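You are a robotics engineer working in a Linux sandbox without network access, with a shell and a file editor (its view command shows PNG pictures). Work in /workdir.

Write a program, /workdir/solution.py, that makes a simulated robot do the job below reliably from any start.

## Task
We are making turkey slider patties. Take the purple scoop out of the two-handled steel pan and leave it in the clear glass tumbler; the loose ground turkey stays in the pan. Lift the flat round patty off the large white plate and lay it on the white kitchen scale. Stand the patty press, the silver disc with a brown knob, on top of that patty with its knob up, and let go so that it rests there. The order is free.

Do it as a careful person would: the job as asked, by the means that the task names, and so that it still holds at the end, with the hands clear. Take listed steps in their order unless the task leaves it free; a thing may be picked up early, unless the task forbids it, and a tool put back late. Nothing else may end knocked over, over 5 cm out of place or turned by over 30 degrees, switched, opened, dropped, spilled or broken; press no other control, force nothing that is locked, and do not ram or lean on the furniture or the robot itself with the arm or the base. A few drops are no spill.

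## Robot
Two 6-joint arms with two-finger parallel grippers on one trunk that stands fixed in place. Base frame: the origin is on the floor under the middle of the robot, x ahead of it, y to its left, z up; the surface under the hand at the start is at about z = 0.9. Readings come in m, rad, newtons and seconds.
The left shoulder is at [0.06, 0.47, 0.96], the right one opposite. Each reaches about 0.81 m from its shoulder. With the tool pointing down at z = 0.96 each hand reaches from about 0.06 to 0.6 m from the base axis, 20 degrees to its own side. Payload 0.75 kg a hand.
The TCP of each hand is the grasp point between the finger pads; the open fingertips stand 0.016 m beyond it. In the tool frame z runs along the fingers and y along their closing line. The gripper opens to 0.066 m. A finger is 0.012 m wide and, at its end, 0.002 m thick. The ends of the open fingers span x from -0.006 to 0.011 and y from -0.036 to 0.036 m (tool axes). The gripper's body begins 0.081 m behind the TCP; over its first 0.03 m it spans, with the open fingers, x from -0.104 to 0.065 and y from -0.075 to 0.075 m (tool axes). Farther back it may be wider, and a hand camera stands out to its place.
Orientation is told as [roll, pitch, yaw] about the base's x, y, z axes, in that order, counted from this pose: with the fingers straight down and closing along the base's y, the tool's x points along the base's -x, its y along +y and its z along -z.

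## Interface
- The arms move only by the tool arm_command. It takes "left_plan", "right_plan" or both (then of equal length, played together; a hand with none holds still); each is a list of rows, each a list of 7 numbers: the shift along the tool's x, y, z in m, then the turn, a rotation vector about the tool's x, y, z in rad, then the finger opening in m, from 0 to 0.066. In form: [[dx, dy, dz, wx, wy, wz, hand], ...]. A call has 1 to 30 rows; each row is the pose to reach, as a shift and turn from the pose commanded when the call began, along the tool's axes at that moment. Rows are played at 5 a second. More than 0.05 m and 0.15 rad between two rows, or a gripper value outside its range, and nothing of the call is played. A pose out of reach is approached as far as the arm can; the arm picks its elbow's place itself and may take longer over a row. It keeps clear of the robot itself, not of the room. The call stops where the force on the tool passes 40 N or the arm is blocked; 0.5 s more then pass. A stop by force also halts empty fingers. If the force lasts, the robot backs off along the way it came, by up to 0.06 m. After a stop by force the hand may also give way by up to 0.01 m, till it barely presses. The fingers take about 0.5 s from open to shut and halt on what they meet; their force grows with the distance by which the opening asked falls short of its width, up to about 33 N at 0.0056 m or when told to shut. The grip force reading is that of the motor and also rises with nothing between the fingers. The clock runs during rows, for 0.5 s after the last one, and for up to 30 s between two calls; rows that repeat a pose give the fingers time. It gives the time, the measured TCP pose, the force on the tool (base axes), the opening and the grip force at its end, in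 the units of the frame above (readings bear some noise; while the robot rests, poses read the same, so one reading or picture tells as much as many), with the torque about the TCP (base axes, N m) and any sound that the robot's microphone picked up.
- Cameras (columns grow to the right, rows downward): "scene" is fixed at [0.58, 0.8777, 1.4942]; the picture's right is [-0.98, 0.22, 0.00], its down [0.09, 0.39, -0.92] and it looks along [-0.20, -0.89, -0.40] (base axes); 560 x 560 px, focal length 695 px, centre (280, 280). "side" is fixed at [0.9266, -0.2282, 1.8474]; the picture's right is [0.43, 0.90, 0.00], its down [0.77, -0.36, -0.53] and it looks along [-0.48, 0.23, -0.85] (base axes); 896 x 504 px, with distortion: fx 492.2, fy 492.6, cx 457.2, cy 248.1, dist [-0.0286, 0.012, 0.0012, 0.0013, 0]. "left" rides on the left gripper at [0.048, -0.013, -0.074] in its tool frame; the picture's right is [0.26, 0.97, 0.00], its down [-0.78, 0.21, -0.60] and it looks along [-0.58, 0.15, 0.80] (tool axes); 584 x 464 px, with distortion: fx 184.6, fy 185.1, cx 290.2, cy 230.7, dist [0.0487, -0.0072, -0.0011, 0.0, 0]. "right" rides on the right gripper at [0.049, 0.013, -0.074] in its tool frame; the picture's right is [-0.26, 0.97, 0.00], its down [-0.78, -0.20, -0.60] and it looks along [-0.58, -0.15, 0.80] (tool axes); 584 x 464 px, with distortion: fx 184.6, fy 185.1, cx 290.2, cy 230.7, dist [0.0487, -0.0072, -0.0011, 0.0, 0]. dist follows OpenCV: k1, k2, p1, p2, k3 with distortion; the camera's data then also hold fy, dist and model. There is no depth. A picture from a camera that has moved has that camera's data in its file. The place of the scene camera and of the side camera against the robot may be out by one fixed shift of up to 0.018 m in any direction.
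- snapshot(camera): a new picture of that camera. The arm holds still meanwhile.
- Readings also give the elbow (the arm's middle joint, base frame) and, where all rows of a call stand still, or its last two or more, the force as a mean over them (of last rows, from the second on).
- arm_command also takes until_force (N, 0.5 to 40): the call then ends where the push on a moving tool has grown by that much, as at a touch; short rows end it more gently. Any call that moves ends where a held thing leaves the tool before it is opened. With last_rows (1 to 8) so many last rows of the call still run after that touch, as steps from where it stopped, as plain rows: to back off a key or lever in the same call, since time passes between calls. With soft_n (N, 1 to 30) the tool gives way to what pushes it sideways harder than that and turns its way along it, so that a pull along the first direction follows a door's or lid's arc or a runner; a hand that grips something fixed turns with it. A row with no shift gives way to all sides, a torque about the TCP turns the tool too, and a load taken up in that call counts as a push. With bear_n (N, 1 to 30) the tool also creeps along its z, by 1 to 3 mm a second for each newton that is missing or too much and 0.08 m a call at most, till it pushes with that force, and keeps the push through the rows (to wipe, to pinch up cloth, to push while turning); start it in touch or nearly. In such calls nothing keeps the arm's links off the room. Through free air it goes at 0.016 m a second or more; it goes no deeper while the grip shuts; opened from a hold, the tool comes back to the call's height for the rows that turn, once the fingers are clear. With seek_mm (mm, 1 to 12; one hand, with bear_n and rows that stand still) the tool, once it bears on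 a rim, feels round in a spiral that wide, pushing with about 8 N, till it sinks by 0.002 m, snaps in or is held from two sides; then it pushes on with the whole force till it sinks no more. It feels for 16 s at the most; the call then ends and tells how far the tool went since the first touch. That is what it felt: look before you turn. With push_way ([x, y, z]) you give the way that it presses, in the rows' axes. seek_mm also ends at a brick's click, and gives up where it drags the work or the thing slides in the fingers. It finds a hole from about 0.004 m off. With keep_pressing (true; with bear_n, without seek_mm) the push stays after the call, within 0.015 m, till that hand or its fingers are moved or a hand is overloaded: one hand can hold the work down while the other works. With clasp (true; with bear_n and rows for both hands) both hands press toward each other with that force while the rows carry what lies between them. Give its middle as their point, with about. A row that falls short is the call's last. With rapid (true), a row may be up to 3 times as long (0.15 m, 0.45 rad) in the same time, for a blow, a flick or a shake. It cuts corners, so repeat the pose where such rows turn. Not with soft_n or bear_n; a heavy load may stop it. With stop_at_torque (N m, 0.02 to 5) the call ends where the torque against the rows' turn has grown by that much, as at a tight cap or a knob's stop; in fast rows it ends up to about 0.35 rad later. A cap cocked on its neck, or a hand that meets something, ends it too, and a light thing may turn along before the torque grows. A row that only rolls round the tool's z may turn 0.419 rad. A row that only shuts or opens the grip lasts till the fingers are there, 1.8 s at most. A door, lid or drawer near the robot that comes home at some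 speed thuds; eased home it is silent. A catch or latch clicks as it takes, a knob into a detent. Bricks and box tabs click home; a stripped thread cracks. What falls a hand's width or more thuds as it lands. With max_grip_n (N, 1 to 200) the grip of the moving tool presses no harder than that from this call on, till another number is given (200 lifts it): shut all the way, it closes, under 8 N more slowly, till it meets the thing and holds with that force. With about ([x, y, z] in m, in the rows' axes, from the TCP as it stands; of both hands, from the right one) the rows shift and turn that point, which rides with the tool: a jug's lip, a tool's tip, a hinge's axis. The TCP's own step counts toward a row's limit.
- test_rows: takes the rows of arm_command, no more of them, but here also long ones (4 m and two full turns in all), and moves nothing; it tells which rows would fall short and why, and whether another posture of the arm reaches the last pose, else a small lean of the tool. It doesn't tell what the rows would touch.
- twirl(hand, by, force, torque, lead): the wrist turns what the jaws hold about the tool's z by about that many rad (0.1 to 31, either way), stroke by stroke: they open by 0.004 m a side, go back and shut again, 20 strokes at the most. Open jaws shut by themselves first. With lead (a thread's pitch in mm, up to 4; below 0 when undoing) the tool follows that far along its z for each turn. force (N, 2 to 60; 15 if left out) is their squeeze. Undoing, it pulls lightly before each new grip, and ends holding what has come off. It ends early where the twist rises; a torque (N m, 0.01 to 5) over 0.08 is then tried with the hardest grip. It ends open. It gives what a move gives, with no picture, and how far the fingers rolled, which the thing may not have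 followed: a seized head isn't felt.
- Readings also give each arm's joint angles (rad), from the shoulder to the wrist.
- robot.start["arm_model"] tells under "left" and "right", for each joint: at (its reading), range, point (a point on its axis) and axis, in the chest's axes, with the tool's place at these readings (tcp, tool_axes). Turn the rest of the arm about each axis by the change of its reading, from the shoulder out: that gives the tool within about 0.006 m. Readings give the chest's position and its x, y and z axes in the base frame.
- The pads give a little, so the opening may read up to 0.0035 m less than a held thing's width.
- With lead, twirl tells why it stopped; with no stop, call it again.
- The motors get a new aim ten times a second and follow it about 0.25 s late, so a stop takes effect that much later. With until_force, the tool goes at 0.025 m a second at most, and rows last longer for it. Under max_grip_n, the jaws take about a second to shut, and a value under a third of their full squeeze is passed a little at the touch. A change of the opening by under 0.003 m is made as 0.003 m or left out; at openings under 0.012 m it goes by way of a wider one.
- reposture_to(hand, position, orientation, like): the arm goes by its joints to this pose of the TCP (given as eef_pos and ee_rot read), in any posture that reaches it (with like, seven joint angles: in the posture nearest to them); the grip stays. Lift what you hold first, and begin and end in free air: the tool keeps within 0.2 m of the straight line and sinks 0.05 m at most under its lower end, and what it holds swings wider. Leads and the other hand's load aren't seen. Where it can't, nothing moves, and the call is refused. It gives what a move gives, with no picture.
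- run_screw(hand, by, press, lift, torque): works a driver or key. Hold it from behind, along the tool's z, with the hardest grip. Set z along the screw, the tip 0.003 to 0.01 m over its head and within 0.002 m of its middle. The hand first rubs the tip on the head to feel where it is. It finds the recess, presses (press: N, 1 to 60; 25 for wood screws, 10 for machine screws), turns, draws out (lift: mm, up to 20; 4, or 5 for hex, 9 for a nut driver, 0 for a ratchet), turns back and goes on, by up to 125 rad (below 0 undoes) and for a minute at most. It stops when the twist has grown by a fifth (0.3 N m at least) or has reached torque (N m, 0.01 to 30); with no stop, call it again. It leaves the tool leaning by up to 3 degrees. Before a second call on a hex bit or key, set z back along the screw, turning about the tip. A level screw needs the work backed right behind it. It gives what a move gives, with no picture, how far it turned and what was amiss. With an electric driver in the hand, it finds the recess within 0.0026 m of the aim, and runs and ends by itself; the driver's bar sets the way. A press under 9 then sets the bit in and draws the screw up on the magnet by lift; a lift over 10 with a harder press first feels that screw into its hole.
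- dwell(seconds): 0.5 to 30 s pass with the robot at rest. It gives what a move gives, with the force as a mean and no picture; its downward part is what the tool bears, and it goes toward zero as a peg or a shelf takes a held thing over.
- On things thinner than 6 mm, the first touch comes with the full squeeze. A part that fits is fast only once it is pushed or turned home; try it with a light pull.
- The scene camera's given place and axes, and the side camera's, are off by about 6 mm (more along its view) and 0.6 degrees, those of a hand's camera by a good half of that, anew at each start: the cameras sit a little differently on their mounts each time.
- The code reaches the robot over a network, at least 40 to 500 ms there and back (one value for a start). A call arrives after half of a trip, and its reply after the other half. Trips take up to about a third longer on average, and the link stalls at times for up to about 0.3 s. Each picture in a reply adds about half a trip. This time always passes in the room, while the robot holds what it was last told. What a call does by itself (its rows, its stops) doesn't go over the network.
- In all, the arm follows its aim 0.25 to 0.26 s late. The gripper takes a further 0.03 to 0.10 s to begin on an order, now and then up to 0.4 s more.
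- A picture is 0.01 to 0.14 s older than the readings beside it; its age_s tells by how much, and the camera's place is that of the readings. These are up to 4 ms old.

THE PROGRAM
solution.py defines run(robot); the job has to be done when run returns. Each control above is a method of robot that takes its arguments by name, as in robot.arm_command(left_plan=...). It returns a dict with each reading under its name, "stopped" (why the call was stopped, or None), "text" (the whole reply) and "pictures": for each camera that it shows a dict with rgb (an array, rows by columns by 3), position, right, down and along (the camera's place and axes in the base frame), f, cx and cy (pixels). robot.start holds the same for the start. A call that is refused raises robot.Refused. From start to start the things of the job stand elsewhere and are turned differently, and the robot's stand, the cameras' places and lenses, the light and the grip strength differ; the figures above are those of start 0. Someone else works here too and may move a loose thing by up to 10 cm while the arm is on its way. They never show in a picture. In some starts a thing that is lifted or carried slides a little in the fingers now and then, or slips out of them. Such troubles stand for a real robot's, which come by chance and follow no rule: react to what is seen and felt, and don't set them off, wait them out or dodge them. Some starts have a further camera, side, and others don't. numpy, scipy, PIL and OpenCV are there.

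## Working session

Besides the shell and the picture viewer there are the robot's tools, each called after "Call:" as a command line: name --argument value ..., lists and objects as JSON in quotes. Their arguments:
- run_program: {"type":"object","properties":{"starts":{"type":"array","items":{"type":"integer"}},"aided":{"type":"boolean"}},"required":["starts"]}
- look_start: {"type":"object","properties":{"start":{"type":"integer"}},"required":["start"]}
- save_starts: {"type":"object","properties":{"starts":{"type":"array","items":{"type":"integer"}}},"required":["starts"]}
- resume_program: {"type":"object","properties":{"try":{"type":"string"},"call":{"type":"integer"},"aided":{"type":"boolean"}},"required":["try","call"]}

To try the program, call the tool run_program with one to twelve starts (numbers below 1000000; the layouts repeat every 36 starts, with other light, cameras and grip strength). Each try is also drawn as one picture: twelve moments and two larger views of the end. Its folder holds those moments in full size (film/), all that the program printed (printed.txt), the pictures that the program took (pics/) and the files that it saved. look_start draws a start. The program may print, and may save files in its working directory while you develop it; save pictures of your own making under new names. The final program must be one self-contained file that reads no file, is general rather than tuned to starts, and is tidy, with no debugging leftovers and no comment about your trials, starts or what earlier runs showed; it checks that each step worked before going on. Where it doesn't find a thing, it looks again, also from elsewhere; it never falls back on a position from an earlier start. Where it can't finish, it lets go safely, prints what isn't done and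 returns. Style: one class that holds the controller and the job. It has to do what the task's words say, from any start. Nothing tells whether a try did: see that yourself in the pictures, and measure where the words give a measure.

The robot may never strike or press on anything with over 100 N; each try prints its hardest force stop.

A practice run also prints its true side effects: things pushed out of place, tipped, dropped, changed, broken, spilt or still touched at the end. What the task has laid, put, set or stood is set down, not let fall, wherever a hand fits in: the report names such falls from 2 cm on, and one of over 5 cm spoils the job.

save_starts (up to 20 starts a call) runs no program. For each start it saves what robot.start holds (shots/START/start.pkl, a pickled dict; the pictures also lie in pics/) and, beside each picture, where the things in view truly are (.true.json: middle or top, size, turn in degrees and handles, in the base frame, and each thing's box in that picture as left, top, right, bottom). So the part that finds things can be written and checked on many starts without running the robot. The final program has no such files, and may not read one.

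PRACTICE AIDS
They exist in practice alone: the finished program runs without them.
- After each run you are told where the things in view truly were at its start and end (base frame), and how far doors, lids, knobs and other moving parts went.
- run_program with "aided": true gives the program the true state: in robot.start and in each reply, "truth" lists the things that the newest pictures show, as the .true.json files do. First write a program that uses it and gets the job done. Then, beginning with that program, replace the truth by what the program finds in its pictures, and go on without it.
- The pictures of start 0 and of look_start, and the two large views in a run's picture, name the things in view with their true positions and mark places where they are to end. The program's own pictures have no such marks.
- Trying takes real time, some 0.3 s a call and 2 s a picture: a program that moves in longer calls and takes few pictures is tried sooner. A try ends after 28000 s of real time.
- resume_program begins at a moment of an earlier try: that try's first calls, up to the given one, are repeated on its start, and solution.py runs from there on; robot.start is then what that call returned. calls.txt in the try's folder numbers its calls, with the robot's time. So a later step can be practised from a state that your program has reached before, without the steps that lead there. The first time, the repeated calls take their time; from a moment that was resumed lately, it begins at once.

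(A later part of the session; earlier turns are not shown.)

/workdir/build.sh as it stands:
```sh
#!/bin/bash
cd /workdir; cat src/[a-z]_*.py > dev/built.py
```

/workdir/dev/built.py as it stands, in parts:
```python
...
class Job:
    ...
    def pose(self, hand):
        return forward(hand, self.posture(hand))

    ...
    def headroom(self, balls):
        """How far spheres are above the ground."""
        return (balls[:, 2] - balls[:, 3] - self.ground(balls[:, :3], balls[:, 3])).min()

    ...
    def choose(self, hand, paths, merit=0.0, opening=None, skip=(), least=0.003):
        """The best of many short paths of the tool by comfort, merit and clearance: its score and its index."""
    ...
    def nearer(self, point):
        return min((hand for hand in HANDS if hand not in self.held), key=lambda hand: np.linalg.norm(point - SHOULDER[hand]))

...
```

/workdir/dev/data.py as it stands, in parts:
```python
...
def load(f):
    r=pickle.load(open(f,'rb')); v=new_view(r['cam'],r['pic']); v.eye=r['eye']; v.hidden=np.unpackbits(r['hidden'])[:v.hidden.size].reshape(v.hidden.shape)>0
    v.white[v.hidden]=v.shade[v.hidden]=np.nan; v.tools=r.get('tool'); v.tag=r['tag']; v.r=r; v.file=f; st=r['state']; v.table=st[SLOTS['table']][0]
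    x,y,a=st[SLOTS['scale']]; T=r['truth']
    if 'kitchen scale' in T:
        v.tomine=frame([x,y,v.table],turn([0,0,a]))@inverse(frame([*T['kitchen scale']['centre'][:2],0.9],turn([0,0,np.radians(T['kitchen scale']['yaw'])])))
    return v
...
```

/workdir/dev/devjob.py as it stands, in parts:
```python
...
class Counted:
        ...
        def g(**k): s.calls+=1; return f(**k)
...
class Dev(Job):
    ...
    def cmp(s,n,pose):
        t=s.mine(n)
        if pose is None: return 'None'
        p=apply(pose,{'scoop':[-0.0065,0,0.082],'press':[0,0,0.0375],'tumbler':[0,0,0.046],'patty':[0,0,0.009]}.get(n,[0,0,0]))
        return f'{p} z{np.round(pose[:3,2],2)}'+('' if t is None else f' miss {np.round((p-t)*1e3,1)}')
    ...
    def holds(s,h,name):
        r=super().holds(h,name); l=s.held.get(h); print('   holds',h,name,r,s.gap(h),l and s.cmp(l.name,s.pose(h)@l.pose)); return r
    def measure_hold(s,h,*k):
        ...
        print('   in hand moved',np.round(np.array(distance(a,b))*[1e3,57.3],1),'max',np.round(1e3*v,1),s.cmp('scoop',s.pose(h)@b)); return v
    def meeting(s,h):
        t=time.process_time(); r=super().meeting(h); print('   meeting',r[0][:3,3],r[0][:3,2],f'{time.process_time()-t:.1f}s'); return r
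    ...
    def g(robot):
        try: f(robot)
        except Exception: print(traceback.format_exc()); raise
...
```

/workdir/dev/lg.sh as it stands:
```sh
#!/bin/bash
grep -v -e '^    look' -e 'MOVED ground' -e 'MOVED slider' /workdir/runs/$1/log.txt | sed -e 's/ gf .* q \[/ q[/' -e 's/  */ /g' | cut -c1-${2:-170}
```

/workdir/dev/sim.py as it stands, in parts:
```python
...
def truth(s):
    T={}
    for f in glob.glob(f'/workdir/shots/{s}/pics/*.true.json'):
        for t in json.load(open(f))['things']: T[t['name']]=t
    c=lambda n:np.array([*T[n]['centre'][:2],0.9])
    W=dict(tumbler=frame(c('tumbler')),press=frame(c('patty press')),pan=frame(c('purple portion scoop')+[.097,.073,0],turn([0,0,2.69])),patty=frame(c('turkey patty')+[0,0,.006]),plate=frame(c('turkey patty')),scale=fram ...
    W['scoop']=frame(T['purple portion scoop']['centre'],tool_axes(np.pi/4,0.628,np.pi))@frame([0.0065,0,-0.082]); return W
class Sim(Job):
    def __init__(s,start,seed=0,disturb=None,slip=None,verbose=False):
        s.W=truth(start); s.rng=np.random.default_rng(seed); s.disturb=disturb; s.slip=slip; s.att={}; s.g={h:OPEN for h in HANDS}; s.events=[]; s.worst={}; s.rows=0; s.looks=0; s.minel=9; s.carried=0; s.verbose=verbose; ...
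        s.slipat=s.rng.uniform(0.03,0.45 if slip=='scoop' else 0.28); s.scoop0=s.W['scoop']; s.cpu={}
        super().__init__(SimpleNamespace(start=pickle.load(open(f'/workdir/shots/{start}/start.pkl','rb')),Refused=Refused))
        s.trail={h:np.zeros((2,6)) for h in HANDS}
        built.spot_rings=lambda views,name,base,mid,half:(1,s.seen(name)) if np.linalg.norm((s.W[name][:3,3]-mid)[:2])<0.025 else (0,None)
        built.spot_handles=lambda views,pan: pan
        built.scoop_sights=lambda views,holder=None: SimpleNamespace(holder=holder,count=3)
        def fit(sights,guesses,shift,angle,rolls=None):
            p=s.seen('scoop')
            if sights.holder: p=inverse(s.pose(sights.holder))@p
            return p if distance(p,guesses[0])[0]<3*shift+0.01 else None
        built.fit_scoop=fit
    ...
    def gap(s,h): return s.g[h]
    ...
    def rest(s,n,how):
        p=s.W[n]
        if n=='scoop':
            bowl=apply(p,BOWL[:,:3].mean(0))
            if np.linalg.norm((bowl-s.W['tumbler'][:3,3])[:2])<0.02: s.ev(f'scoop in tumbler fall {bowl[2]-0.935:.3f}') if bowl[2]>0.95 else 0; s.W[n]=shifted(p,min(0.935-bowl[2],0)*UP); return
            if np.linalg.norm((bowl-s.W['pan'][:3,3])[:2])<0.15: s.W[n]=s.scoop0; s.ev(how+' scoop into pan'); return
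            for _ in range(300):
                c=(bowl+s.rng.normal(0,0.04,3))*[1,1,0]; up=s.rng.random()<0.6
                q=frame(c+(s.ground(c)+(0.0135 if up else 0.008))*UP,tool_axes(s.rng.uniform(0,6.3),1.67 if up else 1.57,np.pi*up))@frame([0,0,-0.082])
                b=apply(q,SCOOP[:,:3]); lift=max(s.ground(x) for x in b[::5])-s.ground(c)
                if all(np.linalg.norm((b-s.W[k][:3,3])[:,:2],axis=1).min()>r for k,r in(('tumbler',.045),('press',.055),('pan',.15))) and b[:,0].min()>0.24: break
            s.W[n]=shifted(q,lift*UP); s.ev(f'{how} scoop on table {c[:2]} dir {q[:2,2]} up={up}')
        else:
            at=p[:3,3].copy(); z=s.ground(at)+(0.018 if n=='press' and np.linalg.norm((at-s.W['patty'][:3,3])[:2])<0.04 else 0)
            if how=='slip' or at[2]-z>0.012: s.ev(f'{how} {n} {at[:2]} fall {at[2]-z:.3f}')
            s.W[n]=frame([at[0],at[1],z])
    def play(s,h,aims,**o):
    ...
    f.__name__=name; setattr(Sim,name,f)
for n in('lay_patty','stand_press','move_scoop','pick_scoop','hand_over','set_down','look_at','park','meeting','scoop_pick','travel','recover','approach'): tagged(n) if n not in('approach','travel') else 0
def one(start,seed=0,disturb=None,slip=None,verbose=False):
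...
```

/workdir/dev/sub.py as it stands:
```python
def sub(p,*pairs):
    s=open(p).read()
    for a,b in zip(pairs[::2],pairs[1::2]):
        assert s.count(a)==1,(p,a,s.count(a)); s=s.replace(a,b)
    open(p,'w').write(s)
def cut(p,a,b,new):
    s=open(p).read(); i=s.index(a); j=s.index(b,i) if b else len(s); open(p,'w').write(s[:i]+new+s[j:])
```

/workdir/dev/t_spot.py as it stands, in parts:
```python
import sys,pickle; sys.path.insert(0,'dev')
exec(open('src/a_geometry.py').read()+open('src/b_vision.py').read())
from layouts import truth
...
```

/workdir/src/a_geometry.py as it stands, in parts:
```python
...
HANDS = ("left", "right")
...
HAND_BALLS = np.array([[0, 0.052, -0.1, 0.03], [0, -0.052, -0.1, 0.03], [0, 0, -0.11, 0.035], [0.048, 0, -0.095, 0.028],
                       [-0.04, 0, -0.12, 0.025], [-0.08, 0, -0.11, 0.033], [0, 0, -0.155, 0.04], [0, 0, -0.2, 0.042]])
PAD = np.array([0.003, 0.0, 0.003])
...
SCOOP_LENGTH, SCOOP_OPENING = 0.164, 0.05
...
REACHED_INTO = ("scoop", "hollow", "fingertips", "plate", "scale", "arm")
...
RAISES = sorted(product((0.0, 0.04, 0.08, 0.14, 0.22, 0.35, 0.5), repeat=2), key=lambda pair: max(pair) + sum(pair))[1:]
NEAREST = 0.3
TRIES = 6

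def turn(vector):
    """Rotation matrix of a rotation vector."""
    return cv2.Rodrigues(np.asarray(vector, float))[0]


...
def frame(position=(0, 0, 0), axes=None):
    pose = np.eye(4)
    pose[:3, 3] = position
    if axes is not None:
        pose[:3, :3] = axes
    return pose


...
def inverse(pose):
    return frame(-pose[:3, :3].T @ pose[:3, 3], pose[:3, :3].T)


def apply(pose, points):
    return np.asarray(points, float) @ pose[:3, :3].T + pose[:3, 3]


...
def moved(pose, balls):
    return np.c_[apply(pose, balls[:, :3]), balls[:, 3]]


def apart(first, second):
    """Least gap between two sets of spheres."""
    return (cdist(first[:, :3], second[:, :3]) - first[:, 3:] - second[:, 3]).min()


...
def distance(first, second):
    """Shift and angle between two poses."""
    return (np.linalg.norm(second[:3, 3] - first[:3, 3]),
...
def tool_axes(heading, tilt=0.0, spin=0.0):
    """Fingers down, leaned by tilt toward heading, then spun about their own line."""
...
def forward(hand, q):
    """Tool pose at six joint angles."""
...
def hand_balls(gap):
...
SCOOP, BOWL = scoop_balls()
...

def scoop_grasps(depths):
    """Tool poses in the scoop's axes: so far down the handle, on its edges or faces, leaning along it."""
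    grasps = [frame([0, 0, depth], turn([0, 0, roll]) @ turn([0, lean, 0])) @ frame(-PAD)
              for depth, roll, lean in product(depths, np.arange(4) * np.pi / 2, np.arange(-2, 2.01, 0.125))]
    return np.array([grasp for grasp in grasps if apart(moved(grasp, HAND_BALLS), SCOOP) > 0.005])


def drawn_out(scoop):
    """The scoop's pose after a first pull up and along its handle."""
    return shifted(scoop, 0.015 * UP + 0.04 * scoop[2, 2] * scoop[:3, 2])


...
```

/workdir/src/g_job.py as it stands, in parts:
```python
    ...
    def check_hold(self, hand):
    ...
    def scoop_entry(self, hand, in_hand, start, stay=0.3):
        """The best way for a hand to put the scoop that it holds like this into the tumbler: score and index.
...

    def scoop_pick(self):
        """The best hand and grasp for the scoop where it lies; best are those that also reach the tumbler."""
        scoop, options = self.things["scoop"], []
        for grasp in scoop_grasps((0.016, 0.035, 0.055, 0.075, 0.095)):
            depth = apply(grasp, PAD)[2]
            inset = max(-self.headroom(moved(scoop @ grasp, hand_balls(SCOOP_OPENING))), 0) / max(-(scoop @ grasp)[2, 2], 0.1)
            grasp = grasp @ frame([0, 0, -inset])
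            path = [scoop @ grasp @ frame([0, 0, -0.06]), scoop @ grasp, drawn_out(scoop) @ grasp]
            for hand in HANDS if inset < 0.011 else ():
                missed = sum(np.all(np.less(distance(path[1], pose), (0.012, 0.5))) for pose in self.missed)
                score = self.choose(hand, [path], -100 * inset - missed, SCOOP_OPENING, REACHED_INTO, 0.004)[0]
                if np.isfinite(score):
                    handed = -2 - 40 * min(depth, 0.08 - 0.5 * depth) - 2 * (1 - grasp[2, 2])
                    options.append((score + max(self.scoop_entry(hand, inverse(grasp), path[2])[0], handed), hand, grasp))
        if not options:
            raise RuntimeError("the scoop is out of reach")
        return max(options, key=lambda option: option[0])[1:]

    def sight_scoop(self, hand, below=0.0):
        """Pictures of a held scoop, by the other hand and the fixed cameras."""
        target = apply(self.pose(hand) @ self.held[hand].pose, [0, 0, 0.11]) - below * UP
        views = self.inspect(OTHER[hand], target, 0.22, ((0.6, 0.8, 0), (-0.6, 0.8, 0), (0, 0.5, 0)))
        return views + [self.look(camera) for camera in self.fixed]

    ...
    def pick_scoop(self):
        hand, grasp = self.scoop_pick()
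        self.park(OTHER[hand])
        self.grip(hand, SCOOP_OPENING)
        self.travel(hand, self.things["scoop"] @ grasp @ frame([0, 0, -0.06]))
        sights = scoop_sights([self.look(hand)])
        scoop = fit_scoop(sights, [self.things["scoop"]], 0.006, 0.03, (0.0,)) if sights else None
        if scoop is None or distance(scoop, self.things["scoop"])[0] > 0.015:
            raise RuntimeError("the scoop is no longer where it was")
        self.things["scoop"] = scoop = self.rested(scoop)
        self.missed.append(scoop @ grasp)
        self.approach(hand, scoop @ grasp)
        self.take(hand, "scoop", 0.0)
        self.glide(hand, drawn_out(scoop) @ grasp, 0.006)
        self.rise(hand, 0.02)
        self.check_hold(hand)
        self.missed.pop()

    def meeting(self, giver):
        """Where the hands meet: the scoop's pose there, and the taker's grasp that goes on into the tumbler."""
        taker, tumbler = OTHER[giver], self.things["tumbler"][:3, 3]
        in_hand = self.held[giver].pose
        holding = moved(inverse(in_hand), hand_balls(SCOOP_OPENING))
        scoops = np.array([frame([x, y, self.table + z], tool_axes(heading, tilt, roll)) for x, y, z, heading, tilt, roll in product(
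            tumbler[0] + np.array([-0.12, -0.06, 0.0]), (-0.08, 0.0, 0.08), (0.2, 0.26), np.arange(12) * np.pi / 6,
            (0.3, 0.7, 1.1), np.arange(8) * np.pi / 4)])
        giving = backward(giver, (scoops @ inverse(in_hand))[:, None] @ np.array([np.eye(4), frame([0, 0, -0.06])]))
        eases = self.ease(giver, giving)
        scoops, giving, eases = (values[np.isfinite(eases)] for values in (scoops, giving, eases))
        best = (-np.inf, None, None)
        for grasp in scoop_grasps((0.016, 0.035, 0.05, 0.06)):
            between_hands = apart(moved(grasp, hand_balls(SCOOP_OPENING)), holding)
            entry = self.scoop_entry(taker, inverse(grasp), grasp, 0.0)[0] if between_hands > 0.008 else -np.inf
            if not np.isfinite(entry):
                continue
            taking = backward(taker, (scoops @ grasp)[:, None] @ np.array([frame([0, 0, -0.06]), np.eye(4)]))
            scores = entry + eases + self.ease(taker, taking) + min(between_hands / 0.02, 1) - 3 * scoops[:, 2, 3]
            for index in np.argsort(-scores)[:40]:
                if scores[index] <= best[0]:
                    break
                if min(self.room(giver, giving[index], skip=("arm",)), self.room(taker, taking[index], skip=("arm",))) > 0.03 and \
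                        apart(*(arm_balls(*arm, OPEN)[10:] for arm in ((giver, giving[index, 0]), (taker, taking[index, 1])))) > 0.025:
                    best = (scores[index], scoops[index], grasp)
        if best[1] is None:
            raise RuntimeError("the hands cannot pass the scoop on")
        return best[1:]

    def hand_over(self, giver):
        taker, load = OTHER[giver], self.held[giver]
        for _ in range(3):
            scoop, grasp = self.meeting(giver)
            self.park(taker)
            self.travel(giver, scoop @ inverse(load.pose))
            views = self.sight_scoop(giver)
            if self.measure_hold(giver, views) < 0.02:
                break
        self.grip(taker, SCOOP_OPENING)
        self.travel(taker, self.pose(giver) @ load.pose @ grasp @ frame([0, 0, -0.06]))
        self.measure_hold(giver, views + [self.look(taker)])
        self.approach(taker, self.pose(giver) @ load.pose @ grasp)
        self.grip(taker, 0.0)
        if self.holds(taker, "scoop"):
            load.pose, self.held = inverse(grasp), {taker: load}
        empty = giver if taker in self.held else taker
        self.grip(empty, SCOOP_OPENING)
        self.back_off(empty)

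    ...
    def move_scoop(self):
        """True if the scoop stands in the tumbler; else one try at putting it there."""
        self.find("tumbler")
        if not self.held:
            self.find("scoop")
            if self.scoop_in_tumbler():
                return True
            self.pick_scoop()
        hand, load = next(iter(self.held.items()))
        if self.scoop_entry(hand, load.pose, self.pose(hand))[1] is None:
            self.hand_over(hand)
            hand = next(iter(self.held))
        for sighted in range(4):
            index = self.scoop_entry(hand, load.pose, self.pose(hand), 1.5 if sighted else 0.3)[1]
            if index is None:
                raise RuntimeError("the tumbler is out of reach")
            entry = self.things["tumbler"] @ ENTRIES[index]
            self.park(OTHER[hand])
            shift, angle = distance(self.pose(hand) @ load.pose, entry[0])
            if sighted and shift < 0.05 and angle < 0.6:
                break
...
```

```bash
cd /workdir; for s in 41 42 63 44 52 56 65; do dev/lg.sh 030_start$s 200 | grep -B1 'holds right scoop\|holds left scoop' | head -1 | cut -c1-120; done; export OMP_NUM_THREADS=1 OPENBLAS_NUM_THREADS=1; time python dev/sim.py -s scoop | sed -e 's/ Done. //' -e 's/0.05, 0.07, //' -e 's/tumbler@move_scoop: [0-9],*//' -e 's/pan@pick_scoop/P/' | grep -v 'not in the right hand\|into pan' | uniq -c | cut -c7-150
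```

```text
 grip r t=519.7 [ 0.6351 -0.0509 1.0429] gap 0.0238 q[ 0.58 0.71 1.28 2.8 0.56 -2.79]
 grip r t=251.2 [ 0.638 -0.0449 1.0424] gap 0.0257 q[ 0.55 0.76 0.77 0.42 0.66 -0.29]
 grip r t=290.7 [ 0.686 -0.1991 1.0432] gap 0.0262 q[0.32 0.59 1.16 0.91 0.51 2.1 ]
 grip r t=276.1 [ 0.6365 -0.0461 1.0496] gap 0.0256 q[ 0.61 0.74 0.81 0.27 0.59 -0.28]
 grip r t=296.1 [ 0.6376 -0.0467 1.0464] gap 0.0234 q[ 0.55 0.69 1.23 2.66 0.42 -2.6 ]
 grip r t=238.0 [ 0.6316 -0.1446 1.0373] gap 0.0238 q[ 0.36 0.61 1.55 2.78 0.9 -2.71]
 grip r t=325.9 [ 0.6347 -0.0416 1.0438] gap 0.0262 q[ 0.59 0.72 0.85 0.3 0.56 -0.27]
1  0 ok el0.96 high [0.18] {table@pick_scoop: 5, press@pick_scoop: 6, P: 1, scale@pick_scoop: 2, } 4s
1       slip scoop on table [0.494 0.014] dir [0.837 0.538] up=True
1  1 FAIL Not done: the scoop is not in the tumbler el1.04 high [0.18] {} 8s
1       slip scoop on table [0.538 0.039] dir [-0.176 -0.984] up=False
7       move_scoop: the scoop is out of reach
1  2 ok el0.90 high [0.16] {} 4s
1  3 ok el0.77 high [0.18] {} 4s
1  4 ok el0.94 high [0.18] {} 3s
1       scoop in tumbler fall 0.104
1  5 ok el0.90 high [0.16] {} 3s
1       scoop in tumbler fall 0.100
1  6 FAIL Not done: the scoop is not in the tumbler el0.84 high [0.19] {} 24s HO
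1       slip scoop on table [ 0.594 -0.048] dir [-0.804  0.595] up=False
7       move_scoop: the scoop is out of reach
1  7 ok el1.02 high [0.18] {table@pick_scoop: 1, P: -23, scale@pick_scoop: 6, } 4s
1       slip scoop on table [0.502 0.024] dir [ 0.978 -0.184] up=True
1  8 ok el0.80 high [0.19] {P: 4, } 34s HO
1  9 ok el0.91 high [0.18] {} 3s
1       scoop in tumbler fall 0.101
1 10 ok el0.65 high [0.18] {table@pick_scoop: 0, } 5s
1       slip scoop on table [0.468 0.085] dir [-0.945 -0.312] up=True
3       move_scoop: the scoop is out of reach
1       move_scoop: a straight move is out of the left arm's reach
1 11 ok el0.98 high [0.18] {P: 8, } 4s
1 12 ok el0.86 high [0.16] {} 4s
1 13 ok el0.88 high [0.16] {} 3s
1       scoop in tumbler fall 0.102
1 14 ok el0.79 high [0.19] {table@pick_scoop: 2, P: 8, scale@pick_scoop: -16, scale@recover: 7, } 47s HO
1       slip scoop on table [ 0.495 -0.028] dir [ 0.338 -0.936] up=True
1       move_scoop: the scoop is out of reach
4       move_scoop: the hands cannot pass the scoop on
1       put_back: the left arm has no clear way
1       release scoop on table [ 0.491 -0.093] dir [-0.905 -0.413] up=True
1 15 ok el0.78 high [0.19] {table@pick_scoop: 1, } 32s HO
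1       slip scoop on table [ 0.568 -0.077] dir [-0.056  0.994] up=True
1 16 FAIL Not done: the scoop is not in the tumbler el0.90 high [0.16] {} 9s
1       slip scoop on table [0.644 0.189] dir [-0.965 -0.244] up=True
7       move_scoop: the scoop is out of reach
1 17 ok el1.06 high [0.18] {P: 7} 3s
1       scoop in tumbler fall 0.129
1 18 ok el0.87 high [0.18] {} 4s
1 19 FAIL Not done: the scoop is not in the tumbler el0.89 high [0.19] {} 25s HO
1       slip scoop on table [ 0.539 -0.052] dir [ 0.952 -0.288] up=True
7       move_scoop: the scoop is out of reach
1 20 ok el0.80 high [0.18] {} 4s
1 21 ok el0.90 high [0.16] {} 3s
1       scoop in tumbler fall 0.097
1 22 ok el1.08 high [0.18] {P: 7} 4s
1 23 ok el0.88 high [0.18] {table@pick_scoop: 1, } 4s
1       slip scoop on table [0.585 0.03 ] dir [0.674 0.732] up=True
1 24 ok el0.95 high [0.18] {P: 8} 4s
1 25 ok el0.79 high [0.19] {P: 5, } 4s
1 26 ok el0.85 high [0.27] {table@pick_scoop: 4, } 6s
1       slip scoop on table [0.576 0.065] dir [0.194 0.976] up=True
5       move_scoop: the scoop is out of reach
1 27 ok el0.85 high [0.18] {table@pick_scoop: 4, scale@pick_scoop: 1, } 22s HO
1       slip scoop on table [ 0.516 -0.056] dir [-0.391 -0.915] up=True
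1 28 ok el0.70 high [0.16] {table@pick_scoop: -2, } 17s HO
1       slip scoop on table [0.478 0.259] dir [-0.467 -0.884] up=False
1       move_scoop: the scoop is not in the left hand
5       move_scoop: the hands cannot pass the scoop on
1       release scoop on table [0.504 0.224] dir [-0.637 -0.771] up=False
1 29 ok el0.85 high [0.22] {P: 6, } 20s HO
1 30 ok el0.71 high [0.2] {} 19s HO
1       move_scoop: the scoop is not in the left hand
1 31 ok el0.94 high [0.18] {} 3s
1       scoop in tumbler fall 0.131
1 32 ok el0.79 high [0.18] {scale@stand_press: 7, } 4s
1 33 FAIL Not done: the scoop is not in the tumbler el0.90 high [0.16] {} 8s
1       slip scoop on table [0.593 0.159] dir [-0.884 -0.456] up=True
7       move_scoop: the scoop is out of reach
1 34 ok el0.91 high [0.18] {} 4s
1 35 ok el1.02 high [0.18] {P: 8, } 5s
real	2m59.778s
user	5m53.940s
sys	0m0.271s
```

```bash
cd /workdir; python - <<'E'
import sys; sys.path.insert(0,'dev')
from sub import *
cut('src/a_geometry.py','def scoop_grasps(','def drawn_out(','''def scoop_grasps(depths, skew=0.0):
    """Tool poses in the scoop's axes: so far down the handle, on its edges or faces, leaning along it."""
    grasps = [frame([0, 0, depth], turn([skew, 0, 0]) @ turn([0, 0, roll]) @ turn([0, lean, 0])) @ frame(-PAD)
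              for depth, roll, lean in product(depths, np.arange(4) * np.pi / 2, np.arange(-2.5, 2.51, 0.125))]
    return np.array([grasp for grasp in grasps if apart(moved(grasp, HAND_BALLS), SCOOP) > 0.005])


''')
cut('src/g_job.py','    def scoop_pick(','    def sight_scoop(','''    def scoop_picks(self, skew):
        """Scores of the hands and grasps that reach the scoop where it lies; best are those that also reach the tumbler."""
        scoop, near = self.things["scoop"], self.nearer(self.things["tumbler"][:3, 3])
        for grasp in scoop_grasps((0.016, 0.035, 0.055, 0.075, 0.095), skew):
            depth = apply(grasp, PAD)[2]
            inset = max(-self.headroom(moved(scoop @ grasp, hand_balls(SCOOP_OPENING))), 0) / max(-(scoop @ grasp)[2, 2], 0.1)
            grasp = grasp @ frame([0, 0, -inset])
            path = [scoop @ grasp @ frame([0, 0, -0.05]), scoop @ grasp, drawn_out(scoop) @ grasp]
            missed = sum(np.all(np.less(distance(path[1], pose), (0.012, 0.5))) for pose in self.missed)
            for hand in HANDS if inset < 0.011 else ():
                score = self.choose(hand, [path], -100 * inset - missed - 4 * abs(skew), SCOOP_OPENING, REACHED_INTO, 0.004)[0]
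                if np.isfinite(score):
                    handed = -2 - 40 * min(depth, 0.08 - 0.5 * depth) - 2 * (1 - grasp[2, 2]) - 2 * (hand == near)
                    yield score + max(self.scoop_entry(hand, inverse(grasp), path[2])[0], handed), hand, grasp

''')
sub('src/g_job.py','''        hand, grasp = self.scoop_pick()
''','''        picks = [pick for skew in (0.0, 0.25, -0.25, 0.5, -0.5) for pick in self.scoop_picks(skew)]
        if not picks:
            raise RuntimeError("the scoop is out of reach")
        _, hand, grasp = max(picks, key=lambda pick: pick[0])
''','self.things["scoop"] @ grasp @ frame([0, 0, -0.06])','self.things["scoop"] @ grasp @ frame([0, 0, -0.05])',
'''            entry = self.scoop_entry(taker, inverse(grasp), grasp, 0.0)[0] if between_hands > 0.008 else -np.inf
            if not np.isfinite(entry):
                continue
''','''            if between_hands < 0.008:
                continue
            entry = max(self.scoop_entry(taker, inverse(grasp), grasp, 0.0)[0], -4 - 40 * apply(grasp, PAD)[2] + 2 * grasp[2, 2])
''',
'''and the taker's grasp that goes on into the tumbler."""''','''and the taker's grasp; best is one that goes on into the tumbler."""''',
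'''        if self.scoop_entry(hand, load.pose, self.pose(hand))[1] is None:
            self.hand_over(hand)
            hand = next(iter(self.held))
''','''        for _ in range(3):
            if self.scoop_entry(hand, load.pose, self.pose(hand))[1] is None:
                self.hand_over(hand)
                hand = next(iter(self.held))
''')
sub('dev/sim.py',"'meeting','scoop_pick',","'meeting',","tool_axes(s.rng.uniform(0,6.3),1.67","tool_axes(np.arctan2(p[1,2],p[0,2])+s.rng.normal(0,0.7),1.67","up=s.rng.random()<0.6","up=s.rng.random()<0.7",
"if all(np.linalg.norm((b-s.W[k][:3,3])[:,:2],axis=1).min()>r for k,r in(('tumbler',.045),('press',.055),('pan',.15)))","if all(np.linalg.norm((b-s.W[k][:3,3])[:,:2],axis=1).min()>r for k,r in(('tumbler',.045),('press',.055),('pan',.13)))",
"s.slipat=s.rng.uniform(0.03,0.45 if slip=='scoop' else 0.28)","s.slipat=s.rng.uniform(0.18,0.32) if slip=='scoop' else s.rng.uniform(0.03,0.28)",
"if np.linalg.norm((bowl-s.W['pan'][:3,3])[:2])<0.15:","if np.linalg.norm((bowl-s.W['pan'][:3,3])[:2])<0.13:")
E
./build.sh; export OMP_NUM_THREADS=1 OPENBLAS_NUM_THREADS=1; time python dev/sim.py -s scoop | sed -e 's/ Done. //' -e 's/0.05, 0.07, //' -e 's/tumbler@move_scoop: [0-9],*//' -e 's/@pick_scoop//g' -e 's/Not done.*tumbler//' -e 's/slip scoop on table//' | grep -v 'not in the right hand\|into pan\|in tumbler fall' | uniq -c | cut -c7-150 | awk '/^1 +[0-9]+ (ok|FAIL)/{printf "\n%s",substr($0,3);next}{gsub(/ +/," ");printf " |%s",$0}'
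```

```text
 0 ok el0.66 high [0.18] {table: 4, tumbler: 2, } 20s HO |1 [ 0.516 -0.009] dir [-0.619 0.779] up=True |2 move_scoop: the scoop is out of reach
 1 ok el0.87 high [0.18] {table: 4, pan: -52, scale: 4, } 8s |1 [0.538 0.039] dir [0.949 0.298] up=True
 2 FAIL  el0.90 high [0.16] {} 18s |1 [0.599 0.041] dir [-0.462 0.881] up=True |7 move_scoop: the scoop is out of reach
 3 ok el0.93 high [0.21] {table: 0, } 8s |1 [ 0.533 -0.081] dir [-0.371 0.923] up=True
 4 ok el0.92 high [0.19] {table: 0, pan: -39, } 7s |1 [0.521 0.01 ] dir [0.961 0.259] up=True
 5 FAIL  el0.90 high [0.16] {} 18s |1 [0.645 0.192] dir [0.735 0.671] up=True |7 move_scoop: the scoop is out of reach
 6 ok el0.84 high [0.2] {table: 1, } 46s HO |1 [0.57 0.024] dir [0.338 0.936] up=True
 7 ok el0.76 high [0.18] {table: -9, pan: -22, scale: -12, } 8s |1 [ 0.518 -0.009] dir [0.764 0.645] up=False
 8 ok el0.76 high [0.25] {table: 2, pan: 4, } 42s HO |1 [ 0.578 -0.101] dir [0.199 0.975] up=True |1 move_scoop: the tumbler is out of reach |1 move_scoop: the left arm has no clear way
 9 ok el0.89 high [0.18] {table: 3, tumbler: 7, pan: -24, scale: 6, } 5s |1 [0.502 0.011] dir [0.988 0.118] up=True
10 ok el0.87 high [0.18] {table: 0, } 5s |1 [0.555 0.031] dir [0.449 0.893] up=False
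11 ok el0.92 high [0.18] {table: 0, pan: -25, scale: -12, } 9s |1 [ 0.543 -0.056] dir [0.878 0.479] up=False
12 ok el0.70 high [0.17] {table: 2} 12s HO |1 [0.636 0.102] dir [0.082 0.992] up=True
13 ok el0.82 high [0.17] {table: -1, } 6s |1 [0.516 0.079] dir [0.648 0.755] up=True
14 ok el0.82 high [0.19] {table: -13, press: -1, pan: 8, scale: -16, arm@hand_over: 2, } 32s HO |1 [ 0.501 -0.001] dir [0.531 0.842] up=True
15 ok el0.89 high [0.19] {table: 0, pan: -30, scale: -3, } 44s HO |1 [0.565 0.024] dir [0.538 0.837] up=True
16 FAIL  el0.90 high [0.16] {} 19s |1 [0.555 0.15 ] dir [-0.17 0.985] up=False |7 move_scoop: the scoop is out of reach
17 ok el0.88 high [0.18] {table: 4, pan: -31, scale: 3, } 5s |1 [0.542 0.074] dir [0.85 0.518] up=True
18 FAIL  el1.00 high [0.18] {} 19s |1 [ 0.565 -0.02 ] dir [-0.424 0.906] up=False |7 move_scoop: the scoop is out of reach
19 ok el0.89 high [0.19] {table: 4, pan: -17, } 32s HO |1 [ 0.57 -0.05] dir [0.59 0.801] up=True
20 ok el0.80 high [0.18] {} 7s
21 ok el0.80 high [0.17] {table: -9, tumbler: 3, press: 8, pan: -21, scale: -12, } 11s |1 [0.517 0.086] dir [0.738 0.675] up=False |8 move_scoop: the scoop is out of reach
22 ok el1.02 high [0.18] {table: -2, } 6s |1 [ 0.548 -0.157] dir [0.415 0.904] up=True
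23 ok el0.88 high [0.18] {table: 1, pan: 4, } 5s |1 [0.609 0.005] dir [0.582 0.807] up=True
24 ok el0.95 high [0.18] {table: 1, pan: 8, } 5s |1 [ 0.619 -0.113] dir [-0.153 0.988] up=False
25 FAIL  el0.90 high [0.16] {} 18s |1 [0.608 0.051] dir [-0.19 0.977] up=True |7 move_scoop: the scoop is out of reach
26 FAIL  el0.85 high [0.19] {} 19s |1 [0.576 0.065] dir [-0.198 0.975] up=True |7 move_scoop: the scoop is out of reach
27 ok el0.84 high [0.18] {table: 5, press: 4, pan: -7, scale: 2, } 12s |1 [ 0.544 -0.073] dir [0.843 0.528] up=True
28 FAIL  el0.70 high [0.16] {} 19s |1 [0.549 0.183] dir [0.052 0.999] up=False |1 move_scoop: the scoop is not in the left hand |7 move_scoop: the scoop is out of reach
29 ok el0.77 high [0.3] {table: 0, } 46s HO |1 [ 0.597 -0.013] dir [-0.239 0.971] up=False |1 move_scoop: the tumbler is out of reach
30 ok el0.71 high [0.2] {} 27s HO |1 move_scoop: the scoop is not in the left hand
31 ok el0.79 high [0.18] {table: 0, } 7s |1 [0.523 0.028] dir [0.443 0.896] up=False
32 ok el0.82 high [0.18] {scale@stand_press: 7, } 6s
33 ok el0.83 high [0.27] {table: 1, } 11s HO |1 [0.571 0.183] dir [-0.4 0.911] up=True
34 ok el0.84 high [0.18] {} 6s
35 ok el0.89 high [0.18] {table: 2, pan: 1, scale: -5, } 17s |1 [ 0.526 -0.062] dir [0.237 0.966] up=True
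real	5m1.033s
user	9m40.187s
sys	0m0.319s
```

```bash
cd /workdir; python - <<'E'
import sys; sys.path.insert(0,'dev')
from sub import *
sub('src/a_geometry.py','def scoop_grasps(depths, skew=0.0):','def scoop_grasps(depths, skew=0.0, cant=0.0):','turn([0, 0, roll]) @ turn([0, lean, 0])) @ frame(-PAD)','turn([0, 0, roll + cant]) @ turn([0, lean, 0])) @ frame(-PAD)',
'NEAREST = 0.3\n','''# How far the fingers may stand askew to the scoop's handle and be canted about it, best first.
ASKEW = sorted(product((0.0, 0.25, -0.25, 0.5, -0.5), (0.0, 0.2, -0.2, 0.4, -0.4)), key=lambda pair: np.abs(pair).sum())
NEAREST = 0.3
''')
sub('src/g_job.py','def scoop_picks(self, skew):','def scoop_picks(self, skew, cant):','0.095), skew):','0.095), skew, cant):',
'if inset < 0.011 else','if inset < 0.011 - 0.012 * abs(cant) else',
'''                score = self.choose(hand, [path], -100 * inset - missed - 4 * abs(skew), SCOOP_OPENING, REACHED_INTO, 0.004)[0]
''','''                merit = -100 * inset - missed - 4 * abs(skew) - 6 * abs(cant)
                score = self.choose(hand, [path], merit, SCOOP_OPENING, REACHED_INTO, 0.004)[0]
''',
'''        picks = [pick for skew in (0.0, 0.25, -0.25, 0.5, -0.5) for pick in self.scoop_picks(skew)]
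''','''        picks = []
        for skew, cant in ASKEW:
            if not any(score > -4 * (abs(skew) + abs(cant)) for score, _, _ in picks):
                picks += self.scoop_picks(skew, cant)
''')
sub('dev/devjob.py',"l and s.cmp(l.name,s.pose(h)@l.pose)); return r","l and s.cmp(l.name,s.pose(h)@l.pose),s.ptilt() if name=='patty' else ''); return r\n    def ptilt(s):\n        t=s.truth.get('turkey patty'); return t and f\"top {1e3*(t['top_z']-t['centre'][2]):.0f} corners {[round(1e3*(c[2]-t['centre'][2])) for c in t['corners']]}\"",
"    def meeting(s,h):","    def pick_scoop(s):\n        print('   truth scoop',{k:v for k,v in s.truth.get('purple portion scoop',{}).items() if k in('centre','yaw','tilt')}); t=time.process_time()\n        try: super().pick_scoop()\n        finally:\n            for h,l in s.held.items(): g=inverse(l.pose); print('   picked',h,'at',apply(g,PAD),'y',g[:3,1].round(2),'z',g[:3,2].round(2),f'{time.process_time()-t:.0f}s')\n    def meeting(s,h):")
open('dev/sol_drop.py','w').write('''import sys,os; sys.path.insert(0,'/workdir/dev')
from devjob import *
class Drop(Dev):
    def follow(s,h,postures,free=True):
        if h in s.held and s.held[h].name==s.what and s.left is not None:
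            at=s.pose(h)
            for i,q in enumerate(postures):
                p=forward(h,q); s.left-=distance(at,p)[0]; at=p
                if s.left<0:
                    s.left=None; super().follow(h,postures[:i+1]); print('   DROP',s.cmp(s.what,s.pose(h)@s.held[h].pose))
                    keep=s.opening[h]; s.opening[h]=s.gap(h)+0.012; s.play(h,[s.aim[h]]*4); s.opening[h]=keep; s.play(h,[s.aim[h]]*3); s.check_hold(h)
        super().follow(h,postures,free)
@guarded
def run(robot):
    n=int(os.getcwd().split('start')[-1]); built.TRIES=3
    built.PATTY_AHEAD,built.PATTY_SQUEEZE=[(.004,.64),(.006,.64),(.004,.70),(.004,.76)][n%4]
    j=Drop(robot); j.what='scoop'; j.left=0.13+0.02*(n%12); print('VARIANT',built.PATTY_AHEAD,built.PATTY_SQUEEZE,j.left); j.run()
''')
E
./build.sh; cp dev/sol_drop.py solution.py; export OMP_NUM_THREADS=1 OPENBLAS_NUM_THREADS=1; python dev/sim.py 2 5 16 18 25 26 28 21 -s scoop | sed -e 's/ Done. //' -e 's/0.05, 0.07, //' -e 's/tumbler@move_scoop: [0-9],*//' -e 's/@pick_scoop//g' -e 's/Not done.*tumbler//' -e 's/slip scoop on table//' | grep -v 'not in the right hand\|into pan\|in tumbler fall' | uniq -c | cut -c7-150 | awk '/^1 +[0-9]+ (ok|FAIL)/{printf "\n%s",substr($0,3);next}{gsub(/ +/," ");printf " |%s",$0}'
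```

```text
 2 FAIL  el0.90 high [0.16] {} 51s |1 [0.599 0.041] dir [-0.462 0.881] up=True |7 move_scoop: the scoop is out of reach
 5 FAIL  el0.90 high [0.16] {} 52s |1 [0.645 0.192] dir [0.735 0.671] up=True |7 move_scoop: the scoop is out of reach
16 FAIL  el0.90 high [0.16] {} 48s |1 [0.555 0.15 ] dir [-0.17 0.985] up=False |7 move_scoop: the scoop is out of reach
18 FAIL  el1.00 high [0.18] {} 48s |1 [ 0.565 -0.02 ] dir [-0.424 0.906] up=False |7 move_scoop: the scoop is out of reach
25 FAIL  el0.90 high [0.16] {} 48s |1 [0.608 0.051] dir [-0.19 0.977] up=True |7 move_scoop: the scoop is out of reach
26 FAIL  el0.85 high [0.19] {} 50s |1 [0.576 0.065] dir [-0.198 0.975] up=True |7 move_scoop: the scoop is out of reach
28 FAIL  el0.70 high [0.16] {} 46s |1 [0.549 0.183] dir [0.052 0.999] up=False |1 move_scoop: the scoop is not in the left hand |7 move_scoop: the scoop is out of reach
21 ok el0.80 high [0.17] {table: -9, tumbler: 3, press: 8, pan: -21, scale: -12, } 24s |1 [0.517 0.086] dir [0.738 0.675] up=False |8 move_scoop: the scoop is out of reach
```

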